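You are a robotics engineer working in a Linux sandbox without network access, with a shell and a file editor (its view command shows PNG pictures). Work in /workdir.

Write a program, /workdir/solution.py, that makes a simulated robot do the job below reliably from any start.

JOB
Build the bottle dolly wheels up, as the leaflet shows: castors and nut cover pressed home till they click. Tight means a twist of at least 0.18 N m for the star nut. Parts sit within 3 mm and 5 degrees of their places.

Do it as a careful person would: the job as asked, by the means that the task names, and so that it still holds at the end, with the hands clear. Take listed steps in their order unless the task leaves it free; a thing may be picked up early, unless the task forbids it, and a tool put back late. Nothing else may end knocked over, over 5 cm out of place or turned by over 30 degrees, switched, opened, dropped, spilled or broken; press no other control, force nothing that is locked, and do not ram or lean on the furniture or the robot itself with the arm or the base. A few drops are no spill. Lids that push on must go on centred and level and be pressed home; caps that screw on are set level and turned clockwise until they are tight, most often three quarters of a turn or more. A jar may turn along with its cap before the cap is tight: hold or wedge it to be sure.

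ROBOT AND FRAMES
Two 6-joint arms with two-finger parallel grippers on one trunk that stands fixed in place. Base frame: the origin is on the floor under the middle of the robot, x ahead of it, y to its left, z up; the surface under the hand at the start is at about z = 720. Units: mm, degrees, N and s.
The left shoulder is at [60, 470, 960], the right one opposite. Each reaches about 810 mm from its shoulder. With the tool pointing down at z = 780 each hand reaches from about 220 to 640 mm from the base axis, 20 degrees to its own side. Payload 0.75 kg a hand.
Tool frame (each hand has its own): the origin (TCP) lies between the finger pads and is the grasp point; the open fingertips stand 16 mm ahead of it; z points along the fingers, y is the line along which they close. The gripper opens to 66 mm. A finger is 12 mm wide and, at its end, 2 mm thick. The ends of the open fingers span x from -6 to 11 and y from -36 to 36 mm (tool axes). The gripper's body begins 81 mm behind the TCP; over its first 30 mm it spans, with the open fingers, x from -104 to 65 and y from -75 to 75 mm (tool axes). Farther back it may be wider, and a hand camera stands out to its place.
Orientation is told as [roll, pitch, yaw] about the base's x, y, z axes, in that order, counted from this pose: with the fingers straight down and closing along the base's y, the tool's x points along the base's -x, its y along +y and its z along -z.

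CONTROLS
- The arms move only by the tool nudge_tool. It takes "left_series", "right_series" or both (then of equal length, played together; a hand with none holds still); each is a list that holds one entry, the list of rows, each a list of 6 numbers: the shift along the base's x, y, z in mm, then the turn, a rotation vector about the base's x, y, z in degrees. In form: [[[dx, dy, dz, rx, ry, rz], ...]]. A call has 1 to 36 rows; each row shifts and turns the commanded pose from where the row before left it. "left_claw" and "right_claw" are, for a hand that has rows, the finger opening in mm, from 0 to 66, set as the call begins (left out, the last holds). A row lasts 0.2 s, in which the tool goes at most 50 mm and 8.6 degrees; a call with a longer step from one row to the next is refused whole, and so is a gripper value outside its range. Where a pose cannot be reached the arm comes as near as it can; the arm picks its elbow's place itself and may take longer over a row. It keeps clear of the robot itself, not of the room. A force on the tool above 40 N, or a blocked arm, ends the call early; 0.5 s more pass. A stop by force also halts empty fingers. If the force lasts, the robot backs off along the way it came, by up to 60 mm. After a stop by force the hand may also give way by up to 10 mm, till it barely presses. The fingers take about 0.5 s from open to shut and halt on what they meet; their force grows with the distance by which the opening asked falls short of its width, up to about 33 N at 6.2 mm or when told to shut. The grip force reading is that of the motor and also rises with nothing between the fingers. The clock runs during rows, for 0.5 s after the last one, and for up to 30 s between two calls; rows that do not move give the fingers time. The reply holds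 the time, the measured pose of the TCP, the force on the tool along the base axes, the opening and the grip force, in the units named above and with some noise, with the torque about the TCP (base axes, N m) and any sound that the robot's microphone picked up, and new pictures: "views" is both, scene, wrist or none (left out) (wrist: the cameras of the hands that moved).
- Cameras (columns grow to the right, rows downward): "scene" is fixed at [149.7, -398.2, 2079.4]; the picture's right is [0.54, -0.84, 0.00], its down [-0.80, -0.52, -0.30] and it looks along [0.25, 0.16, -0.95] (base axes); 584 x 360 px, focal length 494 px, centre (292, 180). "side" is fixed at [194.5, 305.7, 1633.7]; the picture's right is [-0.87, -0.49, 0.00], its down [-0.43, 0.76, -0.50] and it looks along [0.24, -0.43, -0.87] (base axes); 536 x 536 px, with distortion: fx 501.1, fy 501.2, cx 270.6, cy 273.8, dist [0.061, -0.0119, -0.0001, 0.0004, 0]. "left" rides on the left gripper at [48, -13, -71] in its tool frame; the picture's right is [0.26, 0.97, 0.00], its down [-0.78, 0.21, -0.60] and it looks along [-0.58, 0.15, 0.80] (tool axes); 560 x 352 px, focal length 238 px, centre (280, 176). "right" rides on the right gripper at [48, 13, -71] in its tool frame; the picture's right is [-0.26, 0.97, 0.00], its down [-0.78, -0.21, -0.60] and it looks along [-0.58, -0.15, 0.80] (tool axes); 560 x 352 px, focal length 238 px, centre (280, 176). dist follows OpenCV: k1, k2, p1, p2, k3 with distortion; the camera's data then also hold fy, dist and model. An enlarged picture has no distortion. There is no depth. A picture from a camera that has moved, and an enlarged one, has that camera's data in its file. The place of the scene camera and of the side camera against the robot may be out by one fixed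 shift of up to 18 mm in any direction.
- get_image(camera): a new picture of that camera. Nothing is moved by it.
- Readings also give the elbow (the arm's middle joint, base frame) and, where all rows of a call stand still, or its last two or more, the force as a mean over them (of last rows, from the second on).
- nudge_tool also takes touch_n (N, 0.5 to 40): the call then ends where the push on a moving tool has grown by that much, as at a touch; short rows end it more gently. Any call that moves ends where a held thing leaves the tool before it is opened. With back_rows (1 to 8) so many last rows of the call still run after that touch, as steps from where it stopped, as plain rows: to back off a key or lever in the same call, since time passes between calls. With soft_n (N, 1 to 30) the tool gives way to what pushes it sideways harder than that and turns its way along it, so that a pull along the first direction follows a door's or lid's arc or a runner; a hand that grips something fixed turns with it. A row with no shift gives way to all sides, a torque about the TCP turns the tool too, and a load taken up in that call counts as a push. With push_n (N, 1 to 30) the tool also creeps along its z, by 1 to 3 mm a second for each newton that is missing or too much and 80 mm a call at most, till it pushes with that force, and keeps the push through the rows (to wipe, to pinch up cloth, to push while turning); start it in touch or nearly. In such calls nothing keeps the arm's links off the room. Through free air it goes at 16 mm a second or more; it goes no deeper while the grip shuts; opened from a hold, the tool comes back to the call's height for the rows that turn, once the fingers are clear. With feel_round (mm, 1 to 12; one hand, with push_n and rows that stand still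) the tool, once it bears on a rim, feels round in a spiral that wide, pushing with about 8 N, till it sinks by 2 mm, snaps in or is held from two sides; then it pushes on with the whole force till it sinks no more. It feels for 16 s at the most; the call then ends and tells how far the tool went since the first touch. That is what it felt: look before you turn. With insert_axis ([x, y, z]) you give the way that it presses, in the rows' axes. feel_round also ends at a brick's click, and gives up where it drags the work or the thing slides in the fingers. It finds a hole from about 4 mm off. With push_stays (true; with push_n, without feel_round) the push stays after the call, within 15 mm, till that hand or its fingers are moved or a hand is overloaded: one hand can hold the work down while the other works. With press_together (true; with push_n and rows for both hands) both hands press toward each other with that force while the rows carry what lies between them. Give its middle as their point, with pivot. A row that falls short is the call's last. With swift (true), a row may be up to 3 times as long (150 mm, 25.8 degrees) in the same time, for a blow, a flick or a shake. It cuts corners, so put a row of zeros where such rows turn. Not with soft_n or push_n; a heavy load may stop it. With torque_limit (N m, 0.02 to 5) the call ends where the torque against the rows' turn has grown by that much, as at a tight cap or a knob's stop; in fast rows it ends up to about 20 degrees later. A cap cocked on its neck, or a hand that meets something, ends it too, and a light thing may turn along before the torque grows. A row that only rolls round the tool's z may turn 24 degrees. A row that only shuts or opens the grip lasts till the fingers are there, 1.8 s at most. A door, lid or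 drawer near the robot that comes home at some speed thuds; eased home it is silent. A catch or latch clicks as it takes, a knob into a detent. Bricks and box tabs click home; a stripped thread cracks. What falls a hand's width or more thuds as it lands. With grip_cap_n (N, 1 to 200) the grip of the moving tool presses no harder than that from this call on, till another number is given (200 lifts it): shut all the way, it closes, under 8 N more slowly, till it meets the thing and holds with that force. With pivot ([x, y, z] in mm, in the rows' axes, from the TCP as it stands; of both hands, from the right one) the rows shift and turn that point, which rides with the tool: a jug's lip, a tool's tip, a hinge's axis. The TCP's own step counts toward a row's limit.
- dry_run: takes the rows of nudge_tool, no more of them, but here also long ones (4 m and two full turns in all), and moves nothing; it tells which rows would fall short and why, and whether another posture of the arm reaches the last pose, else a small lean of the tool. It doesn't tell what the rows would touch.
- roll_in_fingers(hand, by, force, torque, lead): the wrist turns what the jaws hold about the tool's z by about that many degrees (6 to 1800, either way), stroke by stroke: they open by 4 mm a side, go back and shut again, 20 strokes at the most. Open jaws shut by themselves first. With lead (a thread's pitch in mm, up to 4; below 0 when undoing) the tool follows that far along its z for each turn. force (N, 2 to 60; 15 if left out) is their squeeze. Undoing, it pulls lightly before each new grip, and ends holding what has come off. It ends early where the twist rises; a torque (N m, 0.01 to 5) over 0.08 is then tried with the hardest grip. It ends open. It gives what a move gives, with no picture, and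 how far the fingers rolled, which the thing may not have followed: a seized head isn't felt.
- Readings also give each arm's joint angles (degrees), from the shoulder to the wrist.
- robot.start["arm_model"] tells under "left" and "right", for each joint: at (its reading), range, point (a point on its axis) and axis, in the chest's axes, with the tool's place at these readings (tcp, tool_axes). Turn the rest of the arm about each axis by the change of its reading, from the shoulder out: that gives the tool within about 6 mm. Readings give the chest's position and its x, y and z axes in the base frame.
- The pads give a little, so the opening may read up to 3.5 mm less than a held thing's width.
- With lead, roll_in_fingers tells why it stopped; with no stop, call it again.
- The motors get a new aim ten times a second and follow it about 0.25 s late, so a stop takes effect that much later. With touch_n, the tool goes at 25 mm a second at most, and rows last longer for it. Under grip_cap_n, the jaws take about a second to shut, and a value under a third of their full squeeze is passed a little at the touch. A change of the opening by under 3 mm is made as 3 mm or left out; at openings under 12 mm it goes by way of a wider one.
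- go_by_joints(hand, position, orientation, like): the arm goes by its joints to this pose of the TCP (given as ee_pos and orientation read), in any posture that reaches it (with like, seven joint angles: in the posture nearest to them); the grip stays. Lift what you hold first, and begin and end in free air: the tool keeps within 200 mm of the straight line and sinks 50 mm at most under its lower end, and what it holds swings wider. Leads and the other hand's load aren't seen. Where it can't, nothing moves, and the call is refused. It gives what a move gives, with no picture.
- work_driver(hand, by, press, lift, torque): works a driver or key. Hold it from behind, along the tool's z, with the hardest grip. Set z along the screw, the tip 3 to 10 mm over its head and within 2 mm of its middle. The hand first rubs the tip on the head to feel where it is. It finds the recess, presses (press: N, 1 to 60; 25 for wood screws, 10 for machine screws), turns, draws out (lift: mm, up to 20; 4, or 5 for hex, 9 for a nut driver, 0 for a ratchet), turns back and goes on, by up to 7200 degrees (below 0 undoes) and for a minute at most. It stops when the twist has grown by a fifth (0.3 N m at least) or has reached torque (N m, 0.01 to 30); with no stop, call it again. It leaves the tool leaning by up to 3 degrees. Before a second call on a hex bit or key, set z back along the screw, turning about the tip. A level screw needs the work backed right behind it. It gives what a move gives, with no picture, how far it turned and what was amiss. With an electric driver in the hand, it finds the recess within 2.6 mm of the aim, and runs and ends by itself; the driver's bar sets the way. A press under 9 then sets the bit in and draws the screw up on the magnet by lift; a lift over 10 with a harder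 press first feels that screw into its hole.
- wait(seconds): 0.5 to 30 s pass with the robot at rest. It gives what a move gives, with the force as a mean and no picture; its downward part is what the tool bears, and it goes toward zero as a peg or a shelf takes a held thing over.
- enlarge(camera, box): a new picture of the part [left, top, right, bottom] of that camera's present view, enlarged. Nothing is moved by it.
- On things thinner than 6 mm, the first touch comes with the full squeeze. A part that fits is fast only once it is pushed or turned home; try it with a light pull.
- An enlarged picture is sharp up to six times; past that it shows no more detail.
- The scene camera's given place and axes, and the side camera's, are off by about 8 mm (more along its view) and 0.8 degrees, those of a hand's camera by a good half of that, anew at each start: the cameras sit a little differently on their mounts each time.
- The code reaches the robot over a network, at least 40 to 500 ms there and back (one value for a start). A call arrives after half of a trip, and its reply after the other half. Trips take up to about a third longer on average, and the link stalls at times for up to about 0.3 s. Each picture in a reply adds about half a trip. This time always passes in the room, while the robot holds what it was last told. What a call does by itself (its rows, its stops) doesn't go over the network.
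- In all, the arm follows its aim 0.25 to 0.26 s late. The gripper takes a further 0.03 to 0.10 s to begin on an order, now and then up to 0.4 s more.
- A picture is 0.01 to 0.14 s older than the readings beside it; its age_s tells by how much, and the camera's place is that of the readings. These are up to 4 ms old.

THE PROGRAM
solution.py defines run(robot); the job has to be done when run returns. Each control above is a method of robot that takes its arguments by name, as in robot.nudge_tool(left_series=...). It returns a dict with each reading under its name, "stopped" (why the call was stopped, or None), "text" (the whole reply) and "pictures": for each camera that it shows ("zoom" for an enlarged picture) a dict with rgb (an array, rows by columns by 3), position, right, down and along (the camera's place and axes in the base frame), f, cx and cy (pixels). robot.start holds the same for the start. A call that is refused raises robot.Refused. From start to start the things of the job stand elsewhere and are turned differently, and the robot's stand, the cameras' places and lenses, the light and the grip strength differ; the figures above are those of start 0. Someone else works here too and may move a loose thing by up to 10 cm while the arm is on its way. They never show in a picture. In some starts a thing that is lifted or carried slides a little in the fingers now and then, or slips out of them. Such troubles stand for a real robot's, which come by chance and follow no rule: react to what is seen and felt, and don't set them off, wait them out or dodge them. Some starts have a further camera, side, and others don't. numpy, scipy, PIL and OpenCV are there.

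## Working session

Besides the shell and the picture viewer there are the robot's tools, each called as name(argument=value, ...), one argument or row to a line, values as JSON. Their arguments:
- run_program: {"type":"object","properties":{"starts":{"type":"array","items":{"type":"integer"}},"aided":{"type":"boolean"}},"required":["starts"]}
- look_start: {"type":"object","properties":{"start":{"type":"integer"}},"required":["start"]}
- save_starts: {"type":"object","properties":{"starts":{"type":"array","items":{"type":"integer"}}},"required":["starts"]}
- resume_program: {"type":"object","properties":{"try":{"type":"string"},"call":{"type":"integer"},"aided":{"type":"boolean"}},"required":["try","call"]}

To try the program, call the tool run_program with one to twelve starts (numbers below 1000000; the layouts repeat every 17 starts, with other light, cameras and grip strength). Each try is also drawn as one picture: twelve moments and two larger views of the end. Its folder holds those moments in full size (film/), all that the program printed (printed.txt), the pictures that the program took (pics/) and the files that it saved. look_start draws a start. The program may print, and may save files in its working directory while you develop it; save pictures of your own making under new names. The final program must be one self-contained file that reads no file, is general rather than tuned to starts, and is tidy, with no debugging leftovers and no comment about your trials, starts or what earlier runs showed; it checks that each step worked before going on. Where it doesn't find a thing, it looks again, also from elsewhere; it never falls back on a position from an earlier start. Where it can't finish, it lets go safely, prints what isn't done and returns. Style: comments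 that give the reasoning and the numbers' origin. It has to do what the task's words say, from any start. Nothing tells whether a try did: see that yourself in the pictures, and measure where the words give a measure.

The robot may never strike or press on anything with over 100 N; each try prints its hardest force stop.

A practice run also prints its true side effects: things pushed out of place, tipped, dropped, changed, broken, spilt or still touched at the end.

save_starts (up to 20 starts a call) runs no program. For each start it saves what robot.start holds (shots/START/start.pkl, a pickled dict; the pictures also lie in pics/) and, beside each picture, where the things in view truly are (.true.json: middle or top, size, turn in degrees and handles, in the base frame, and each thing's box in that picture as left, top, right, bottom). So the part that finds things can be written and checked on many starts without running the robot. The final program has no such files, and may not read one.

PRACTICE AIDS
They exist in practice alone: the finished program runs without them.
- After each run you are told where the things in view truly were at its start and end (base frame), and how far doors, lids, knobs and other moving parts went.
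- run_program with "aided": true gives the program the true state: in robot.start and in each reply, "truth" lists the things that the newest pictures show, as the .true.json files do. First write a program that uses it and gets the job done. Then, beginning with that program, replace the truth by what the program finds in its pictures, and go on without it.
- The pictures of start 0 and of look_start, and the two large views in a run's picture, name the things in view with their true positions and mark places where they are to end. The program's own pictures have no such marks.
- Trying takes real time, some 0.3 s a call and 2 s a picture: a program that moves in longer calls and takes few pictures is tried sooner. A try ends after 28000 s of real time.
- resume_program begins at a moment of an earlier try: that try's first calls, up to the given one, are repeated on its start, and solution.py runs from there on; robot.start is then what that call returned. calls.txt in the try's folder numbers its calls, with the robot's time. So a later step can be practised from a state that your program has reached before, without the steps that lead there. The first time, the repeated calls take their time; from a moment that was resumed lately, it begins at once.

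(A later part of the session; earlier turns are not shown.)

View /workdir/view/a.png

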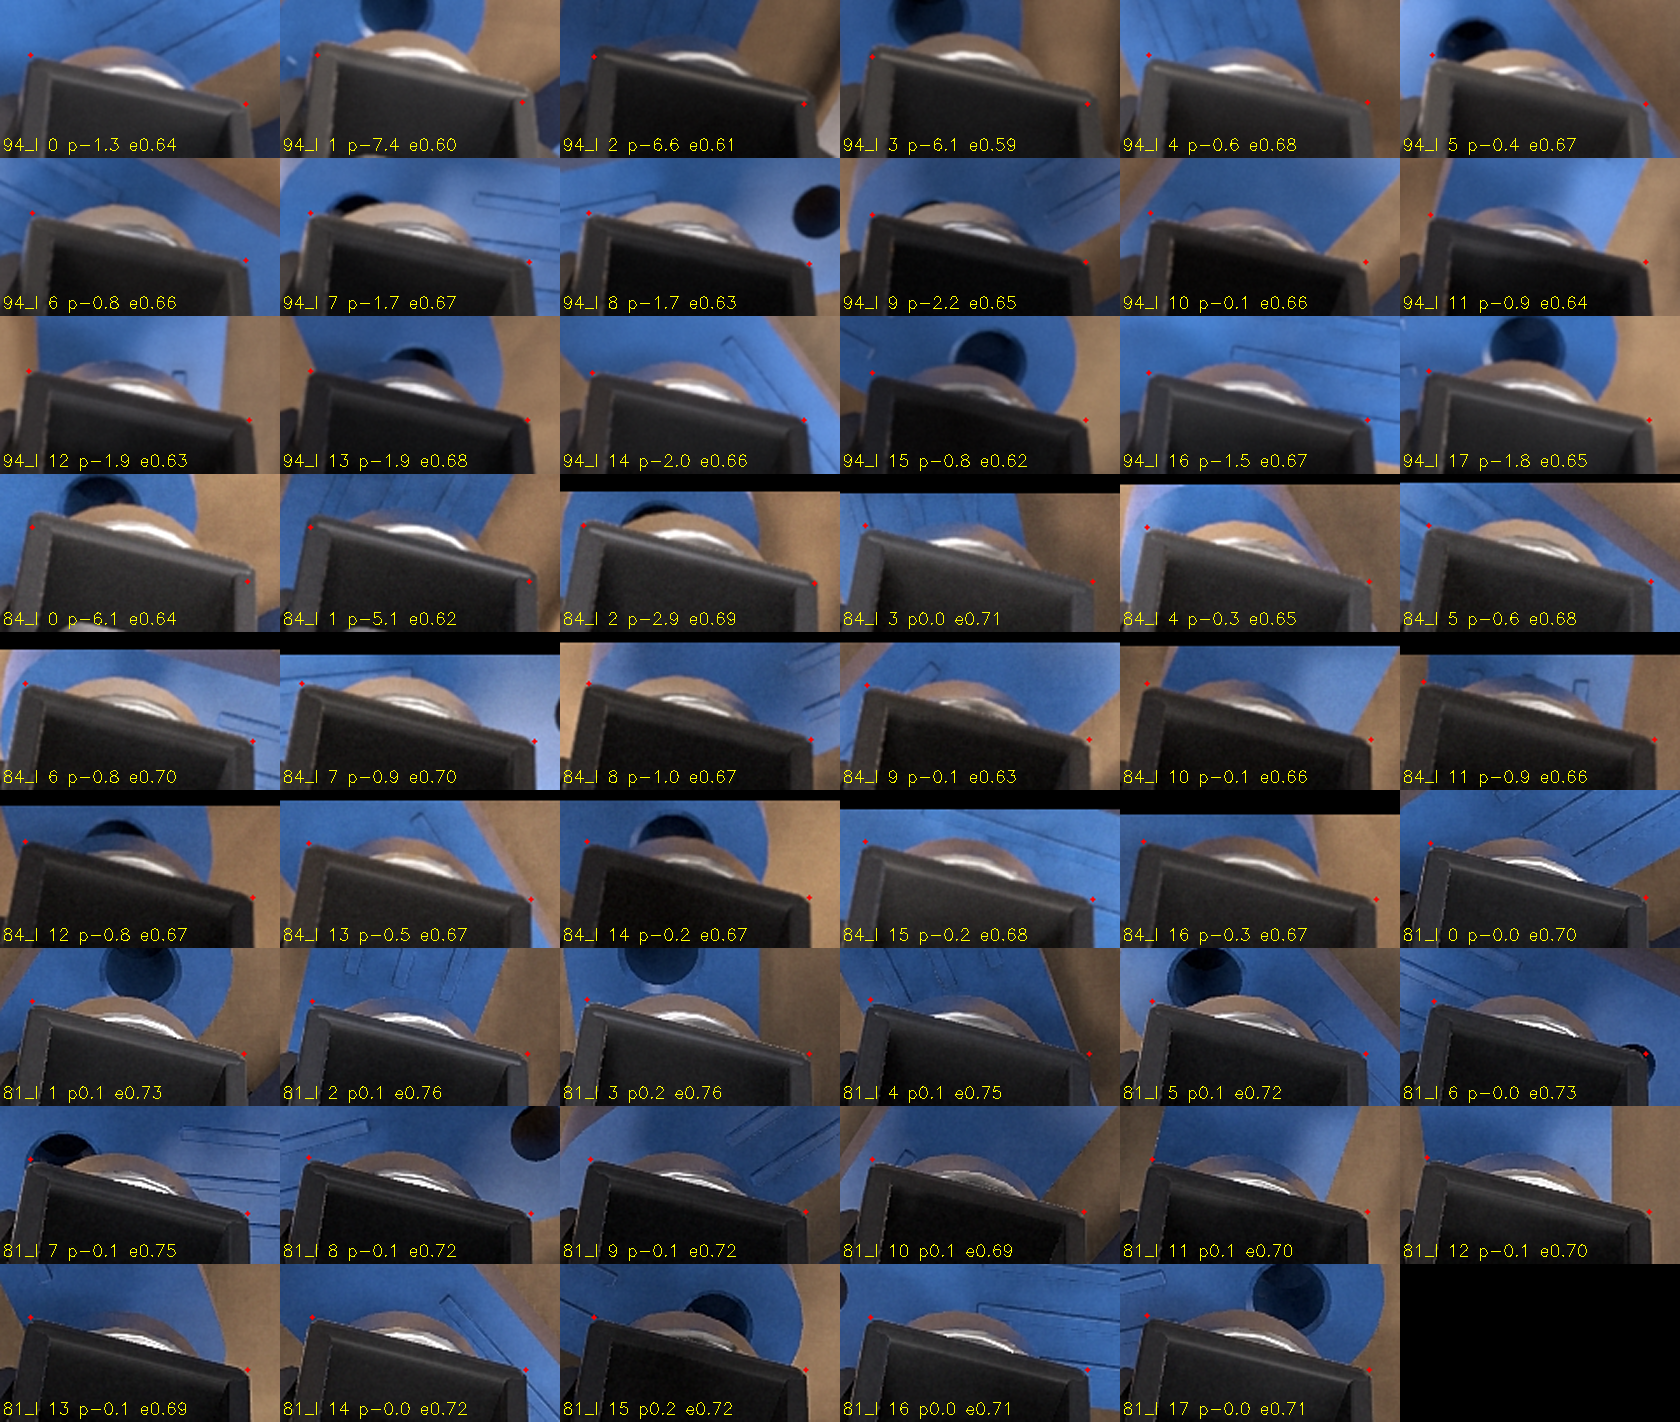

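```bash
cd /workdir && wc -l src/*.py && cat src/d_vision.py
```

```text
   122 src/a_geom.py
   141 src/b_shape.py
   143 src/c_parts.py
   286 src/d_vision.py
   278 src/e_hand.py
   122 src/f_bench.py
   232 src/g_look.py
   117 src/h_calibrate.py
   306 src/i_handle.py
   240 src/j_dolly.py
   390 src/k_job.py
  2377 total


# ---------------------------------------------------------------------------------------------
# Vision: parts are found by matching their models' edges and colours to a picture.
# ---------------------------------------------------------------------------------------------

def ramp(value, low, high):
    return np.clip((value - low) / (high - low), 0, 1)


def camera_pose(data):
    u, _, v = np.linalg.svd(np.array([data['right'], data['down'], data['along']]).T)
    return pose(data['position'], u @ v)


def sample(image, pixels):
    pixels = pixels.astype(np.float32)
    return cv2.remap(image, pixels[..., 0], pixels[..., 1], cv2.INTER_LINEAR,
                     borderMode=cv2.BORDER_REPLICATE)


class View:
    """A camera's lens and pose, and the (shape, pose) pairs that may be in the way of what is
    looked for."""

    def __init__(self, data, camera, blockers=()):
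        self.pose, self.blockers = camera, list(blockers)
        self.f, self.centre = data['f'], np.array([data['cx'], data['cy']]) - 0.5
        self.size = np.array(data['rgb'].shape[1::-1])

    def project(self, points):
        v = (points - self.pose[:3, 3]) @ self.pose[:3, :3]
        return v[..., :2] / np.maximum(v[..., 2:], 1e-3) * self.f + self.centre

    def shows(self, points):
        """Which of the points are in the frame and not hidden."""
        pixels = self.project(points)
        free = ((pixels > 3) & (pixels < self.size - 4)).all(1)
        for shape, where in self.blockers:
            back = inv(where)
            free[free] = ~shape.hides(place(back, self.pose[:3, 3]), place(back, points[free]), 0.8)
        return free

    def scale(self, point):
        """Pixels per mm at a point."""
        return self.f / max((point - self.pose[:3, 3]) @ self.pose[:3, 2], 1)


class Picture(View):
    """A view with its undistorted image. The data's white is the colour in which this camera
    sees the grey hub, once that is known."""

    def __init__(self, data, camera, blockers=()):
        super().__init__(data, camera, blockers)
        self.rgb, self.white = data['rgb'], data.get('white')
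        # On a log scale an edge is as strong in shade as in sunlight.
        self.log = cv2.GaussianBlur(np.log(self.rgb.astype(np.float32) + 25), (0, 0), 0.8)

    def smooth(self):
        return cv2.GaussianBlur(self.rgb.astype(np.float32) + 8, (0, 0), 0.8)

    def colours(self):
        """For each paint, how well each pixel suits it. Against the hub's grey, the warmth is about
        -0.35 for blue, 0.07 for the wood, 0.24 for the trays and 0.55 for yellow."""
        white, cast = (135, 0.15) if self.white is None else (self.white, 0)
        r, g, b = np.moveaxis(self.smooth / np.float32(white), 2, 0)
        warmth, gold, light = (r - b) / (r + b), (g - b) / (g + b), (r + g + b) / 3
        neutral = ramp(np.abs(warmth - 0.01) - cast, 0.15, 0.07)
        glare = 0.12 * ramp(self.smooth[..., 0], 225, 255)
        return {'yellow': ramp(gold + glare, 0.18, 0.28) * ramp(r, 0.45, 0.7),
                'blue': ramp(warmth, -0.06, -0.16),
                'brown': ramp(warmth, 0.12, 0.18) * ramp(gold, 0.27, 0.21),
                'wood': ramp(warmth, 0.0, 0.04) * ramp(warmth, 0.18, 0.12) * ramp(light, 0.3, 0.5),
                'dark': ramp(light, 0.9, 0.62) * ramp(np.abs(warmth), 0.22, 0.13),
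                'tyre': neutral * ramp(light, 0.3, 0.5) * ramp(light, 1.5, 1.2),
                'grey': neutral * ramp(light, 0.4, 0.65)}

    def skin_pixels(self, shape, where):
        """The skin samples that show, and where."""
        index = shape.visible_skin(place(inv(where), self.pose[:3, 3]))
        index = index[self.shows(place(where, shape.skin[index]))]
        return index, self.project(place(where, shape.skin[index]))

    def tint(self, shape, where):
        return np.median(sample(self.smooth, self.skin_pixels(shape, where)[1][None])[0], 0)

    def behind(self, blockers):
        """The same picture, knowing of more things in the way."""
        picture = copy.copy(self)
        picture.colours, picture.blockers = self.colours, self.blockers + list(blockers)
        return picture


def offset(a, b, centre):
    """Shift and turn, about the body's point centre, that take pose b to pose a."""
    return np.r_[place(a, centre) - place(b, centre), rotvec(a[:3, :3] @ b[:3, :3].T)]


def moved(t, step, centre):
    return shifted(turned(t, step[3:], place(t, centre)), step[:3])


class Sighting:
    """A fitted pose. edges and colour are the shares of the visible edges and surface that the
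    picture bears out, and weakest is that share among the edges of the worst direction. seen is the
    share of the edges that were in view, and information is the inverse covariance of the pose
    that the picture alone gives."""

    def __init__(self, where, edges=0.0, weakest=0.0, colour=0.0, seen=0.0, information=None):
        self.pose, self.edges, self.weakest, self.colour, self.seen = where, edges, weakest, colour, seen
        self.information = information

    @property
    def score(self):
        return (2 * self.edges + self.colour) / 3


def edge_evidence(picture, shape, where, width):
    """Searches a band along each visible model edge for steps in brightness. Returns the places of
    the steps (pixels), their strengths (0 to 1), how a change of pose moves each edge, each
    sample's length and direction in the picture, and the share of the edges in view."""
    index = shape.visible_edges(place(inv(where), picture.pose[:3, 3]))
    free = picture.shows(place(where, shape.points[index]))
    seen = shape.lengths[index][free].sum() / max(shape.lengths[index].sum(), 1e-9)
    index = index[free]
    if len(index) < 12:
        return None
    points = place(where, shape.points[index])
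    pixels = picture.project(points)
    along = (picture.project(points + 0.1 * shape.tangents[index] @ where[:3, :3].T) - pixels) * 10
    lengths, along = np.linalg.norm(along, axis=1) * shape.lengths[index], unit(along)
    across = along[:, ::-1] * [1, -1]
    reach = int(2.5 * width + 4)
    steps = np.arange(-reach, reach + 1)
    line = pixels[:, None] + steps[:, None] * across[:, None]
    profile = sum(sample(picture.log, line + k * along[:, None]) for k in (-1.5, 0, 1.5)) / 3
    slope = np.linalg.norm(profile[:, 2:] - profile[:, :-2], axis=2) / 2
    a, b, c = slope[:, :-2], slope[:, 1:-1], slope[:, 2:]
    peak = (b > a) & (b >= c)
    places = steps[2:-2] + peak * 0.5 * (a - c) / np.minimum(a - 2 * b + c, -1e-9)
    # 0.03 a pixel is over the grain; but the wider the band, the more grains would outvote an edge.
    strengths = peak * b ** 2 / (b ** 2 + 0.03 ** 2 * width ** 1.3)
    v = place(inv(picture.pose), points)
    pull = np.c_[across, -np.sum(across * v[:, :2], 1) / v[:, 2]] * picture.f / v[:, 2:]
    pull = pull @ picture.pose[:3, :3].T
    jacobian = np.c_[pull, np.radians(np.cross(points - place(where, shape.centre), pull))]
    return places, strengths, jacobian, lengths, heading(along), seen


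def colour_match(picture, shape, where):
    index, pixels = picture.skin_pixels(shape, where)
    # A face that is seen at a slant mirrors the light, so it counts for less.
    facing = np.sum(shape.skin_normals[index] * unit(place(inv(where), picture.pose[:3, 3]) - shape.skin[index]), 1)
    shares, weights = [0.0], [1e-3]
    for paint, suits in picture.colours.items():
        own = shape.skin_colours[index] == paint
        if own.any():
            shares.append(np.average(sample(suits, pixels[own][None])[0], weights=facing[own] ** 2))
            weights.append(own.sum() ** 0.5)  # small patches tell as much as they can
    return np.average(shares, weights=weights)


def fit(picture, shape, where, spread, prior=None, capture=4.0):
    """Fits a pose to the picture's edges, from at most about capture mm off. The edges pull
    first from afar and then from ever nearer. spread is the doubt about the prior pose: six
    standard deviations along and about the base's axes, or a covariance."""
    prior = where if prior is None else prior
    spread = np.asarray(spread, float)
    stiffness = np.diag(spread ** -2) if spread.ndim == 1 else np.linalg.inv(spread)
    skin = place(where, shape.skin)
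    middle = skin[np.linalg.norm(picture.project(skin) - picture.size / 2, axis=1).argmin()]
    widest = np.clip(capture * picture.scale(middle) / 1.5, 1.5, 14)
    for width in np.geomspace(widest, 1.0, 2 + int(np.log(widest) / np.log(1.7))):
        evidence = edge_evidence(picture, shape, where, width)
        if evidence is None:
            return Sighting(where)
        places, strengths, jacobian, lengths, directions, seen = evidence
        pull_back, step = stiffness @ offset(prior, where, shape.centre), np.zeros(6)
        for _ in range(6):
            votes = strengths * np.exp(-0.5 * ((places - (jacobian @ step)[:, None]) / width) ** 2)
            total = votes.sum(1)
            # Errors along an edge go together: count one measurement for every 20 pixels.
            weights = total / (total + 0.3) * lengths / 20 / (0.7 * width) ** 2
            information = jacobian.T @ (jacobian * weights[:, None])
            targets = np.sum(votes * places, 1) / (total + 1e-9)
            step = np.linalg.solve(information + stiffness, jacobian.T @ (weights * targets) + pull_back)
        where = moved(where, step, shape.centre)
    support = (strengths * np.exp(-0.5 * ((places - (jacobian @ step)[:, None]) / 1.2) ** 2)).max(1)
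    support /= shape.crispness
    bins = lengths * (np.cos(np.radians(directions - np.arange(0, 180, 30)[:, None])) ** 4 + 0.02)
    return Sighting(where, np.average(support, weights=lengths), np.min(bins @ support / bins.sum(1)),
                    colour_match(picture, shape, where), seen, information)


def castor_from_behind(picture, guesses, spread):
    """A good guess for a castor that is seen from behind. Only a few close and parallel edges then
    tell its turn about the axle, and a plain fit catches the wrong ones. So the wheel is fitted by
    itself, and the dark fork's back edge is sought round it."""
    where = max((fit(picture.behind([(FORK, guess)]), WHEEL, guess, spread) for guess in guesses),
                key=lambda sighting: sighting.score).pose
    turns = pose(AXLE, ry(np.arange(-30, 30, 0.2))) @ pose(-AXLE)
    for settled in (False, True):
        where = fit(picture, CASTOR.shape, where, spread, capture=0).pose if settled else where
        edges = np.array([place(where @ turn, box((-12,), range(-12, 13), (25,))) for turn in turns])
        # The highlights on the steel collar must not count for more than any light ground.
        light = np.minimum(sample(picture.smooth, picture.project(edges)).max(2), 1.1 * picture.white.max())
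        where = where @ turns[10 + np.convolve(light.mean(1), [1] * 10 + [0] + [-1] * 10, 'valid').argmax()]
    return where


def plan_features(picture, centre, height, half, grain):
    """The picture as seen on a level plane at this height, in cells of grain mm: eight layers
    for edges by their direction, then one for each paint."""
    ticks = np.arange(-half, half + 1) * grain
    grid = np.stack([*np.meshgrid(ticks + centre[0], ticks + centre[1], indexing='ij'),
                     np.full((len(ticks),) * 2, height)], -1)
    pixels = picture.project(grid)
    blur = max(0.3, 0.4 * grain * picture.scale(np.r_[centre[:2], height]))
    plan = sample(cv2.GaussianBlur(picture.log, (0, 0), blur), pixels)
    gx, gy = cv2.Sobel(plan, -1, 0, 1) / 8, cv2.Sobel(plan, -1, 1, 0) / 8
    energy = np.sum(gx * gx + gy * gy, 2) + 0.04 ** 2
    c, s = np.sum(gx * gx - gy * gy, 2) / energy, np.sum(2 * gx * gy, 2) / energy
    edges = [np.maximum(c * np.cos(a) + s * np.sin(a), 0) ** 2 for a in np.arange(8) * np.pi / 4]
    edges = np.array([cv2.GaussianBlur(cv2.dilate(e.astype(np.float32), None), (0, 0), 0.8) for e in edges])
    paints = [sample(cv2.GaussianBlur(p, (0, 0), blur), pixels) for p in picture.colours.values()]
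    # Print and clutter have edges in all directions, so only the excess in one direction counts.
    layers = np.concatenate([1.5 * (edges - 0.7 * edges.mean(0)), paints]).astype(np.float32)
    coarse = grid[::4, ::4]
    free = picture.shows(coarse.reshape(-1, 3)).reshape(coarse.shape[:2])
    hidden = ~np.kron(free, np.ones((4, 4), bool))[:len(ticks), :len(ticks)]
    layers[:8, hidden], layers[8:, hidden] = 0.15, 0.3
    return layers


def template(picture, shape, where, height, grain):
    """The layers, cells (from the shape's centre) and weights at which plan_features should be
    high when the shape has this pose."""
    eye, middle = picture.pose[:3, 3], place(where, shape.centre)
    edges, skin, paints, weights = shape.sketch(place(inv(where), eye))

    def on_plane(points):
        points = place(where, points)
        return (eye + (points - eye) * (height - eye[2]) / (points[:, 2:] - eye[2]) - middle)[:, :2]

    spots = on_plane(shape.points[edges])
    ways = heading(on_plane(shape.points[edges] + 0.1 * shape.tangents[edges]) - spots) + 90
    layers = np.r_[np.round(ways / 22.5) % 8, 8 + paints].astype(int)
    cells = np.round(np.vstack([spots, on_plane(shape.skin[skin])]) / grain).astype(int)
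    return layers, cells, np.r_[np.full(len(edges), 0.6 / len(edges)), 0.4 * weights].astype(np.float32)


def sweep(picture, shape, stances, centre, reach, count):
    """Tries each stance (a pose, of which the turn and height count) at every place within
    reach of centre, and returns the count best as (score, pose)."""
    grain = np.clip(shape.radius / 22, 1.0, 2.5)
    height = np.mean([place(s, shape.centre)[2] for s in stances])
    # One template serves for a tile so small that the view's direction changes by 10 degrees.
    distance = np.linalg.norm(picture.pose[:3, 3] - [*centre[:2], height])
    tiles = int(np.ceil(reach / (0.18 * distance)))
    span = int(np.ceil(reach / tiles / grain / 2)) * 2
    rim = int(2.2 * shape.radius / grain)
    half = span + rim
    i, j = (a.ravel() for a in np.meshgrid(*[np.arange(-span, span + 1, 2 if reach > 15 else 1)] * 2))
    found = []
    for tile in itertools.product((np.arange(tiles) * 2 + 1 - tiles) * reach / tiles, repeat=2):
        middle = np.r_[np.asarray(centre[:2]) + tile, height]
        corners = middle + box((-span * grain, 0, span * grain), (-span * grain, 0, span * grain), (0,))
        if not picture.shows(corners).any():
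            continue
        layers, side = plan_features(picture, middle, height, half, grain).ravel(), 2 * half + 1
        best, which, poses = np.full(len(i), -1.0), np.zeros(len(i), int), []
        for k, stance in enumerate(stances):
            poses.append(shifted(stance, [*(middle - place(stance, shape.centre))[:2], 0]))
            kinds, cells, weights = template(picture, shape, poses[-1], height, grain)
            cells = np.clip(cells, -rim, rim) + half
            scores = layers[(i * side + j)[:, None] + ((kinds * side + cells[:, 0]) * side + cells[:, 1])] @ weights
            top = scores.argmax()
            found.append((scores[top], shifted(poses[k], [i[top] * grain, j[top] * grain, 0])))
            which[scores > best], best = k, np.maximum(best, scores)
        for _ in range(count):
            top = best.argmax()
            found.append((best[top], shifted(poses[which[top]], [i[top] * grain, j[top] * grain, 0])))
            best[np.hypot(i - i[top], j - j[top]) * grain < 14] = -1
    return sorted(found, key=lambda f: -f[0])
```

```bash
cd /workdir && cat dev/hd8.py && cat dev/hd9.py && cat dev/hd10.py
```

```text
exec(open('/workdir/dev/off.py').read())
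Lookout.examine=_ex
DATA={os.path.basename(f)[:-4]:pickle.load(open(f,'rb')) for f in sorted(glob.glob('/workdir/data/*_[rl].pkl'))}
DATA={k:v for k,v in DATA.items() if v}
def picof(e): return Picture(e['data'],e['cam'],list(zip(FINGERS,e['fi'])))
b=loadck('048_start94',sorted(int(f.split('_')[-1][:-4]) for f in glob.glob(rundir('048_start94')+'/ck_*'))[0]); b.things=[]; b.in_the_way=lambda *a:[]
class H(Hand):
    tool=None
    def __init__(s): pass
    def picture(s,p): return s.pic
h=H(); b.left=h
def measure(e,pitch=0,shift=(0,0,0)):
    h.hold=e['hold']@pose(AXLE+shift,ry(pitch))@pose(-AXLE); h.grips=BY_EARS; h.load=Thing(CASTOR,pose()); h.meant=e['meant']
    h.tool=e['tool']; h.pic=picof(e); h.load.pose=h.tool@h.hold
    ex=b.examine; got=[]
    b.examine=lambda *a,**k:(got.append(ex(*a,**k)),got[-1])[1]
    ok=b.measure_hold(h); del b.examine
    rel=inv(e['hold'])@h.hold
    return np.r_[rel[:3,3],rotvec(rel[:3,:3]),max(g.edges for g in got),ok]
if __name__=='__main__':
    for k,seq in DATA.items():
        R=np.array([measure(e) for e in seq])
        print(k,'pitch',R[:,4].round(1),'\n     tipx',R[:,0].round(1),'\n     e   ',R[:,6].round(2), 'y sd %.2f z sd %.2f'%(R[:,1].std(),R[:,2].std()))
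__name__='x'; exec(open('/workdir/dev/hd8.py').read())
ims=[]
for k in sys.argv[1:]:
    for j,e in enumerate(DATA[k]):
        r=measure(e); T=h.tool@h.hold; p=h.pic
        u=p.project(place(T,[[-12,0,25]]))[0].astype(int)
        im=p.rgb.copy()
        for y in (-13.8,13.8):
            cv2.circle(im,tuple(p.project(place(T,[[-12,y,25]]))[0].round().astype(int)),1,(255,0,0),-1)
        im=cv2.copyMakeBorder(im,100,100,100,100,cv2.BORDER_CONSTANT)[u[1]+100-45:u[1]+100+45,u[0]+100-80:u[0]+100+80]
        im=cv2.resize(im,None,fx=1.75,fy=1.75,interpolation=cv2.INTER_CUBIC)
        cv2.putText(im,'%s %d p%.1f e%.2f'%(k,j,r[4],r[6]),(2,150),0,0.55,(255,255,0),1); ims.append(im)
sheet(ims,6)
__name__='x'; exec(open('/workdir/dev/hd8.py').read())
np.set_printoptions(precision=0,linewidth=220)
for k,seq in DATA.items():
    print(k,seq[0]['data']['white'])
    for j in (3,4,5,6,10):
        e=seq[j]; r=measure(e); p=h.pic
        T=h.tool@h.hold
        if k=='68_r' and j in(3,4,5): T=T@pose(AXLE,ry(4))@pose(-AXLE)
        turns=pose(AXLE,ry(np.arange(-7,5.1,0.5)))@pose(-AXLE)
        edges=np.array([place(T@t,box((-12,),range(-12,13),(25,))) for t in turns])
        l=sample(p.smooth,p.project(edges)).max(2)/p.white.max()
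        print('  ',j,' '.join('%3d'%v for v in np.minimum(l,1.1).mean(1)*100))
```

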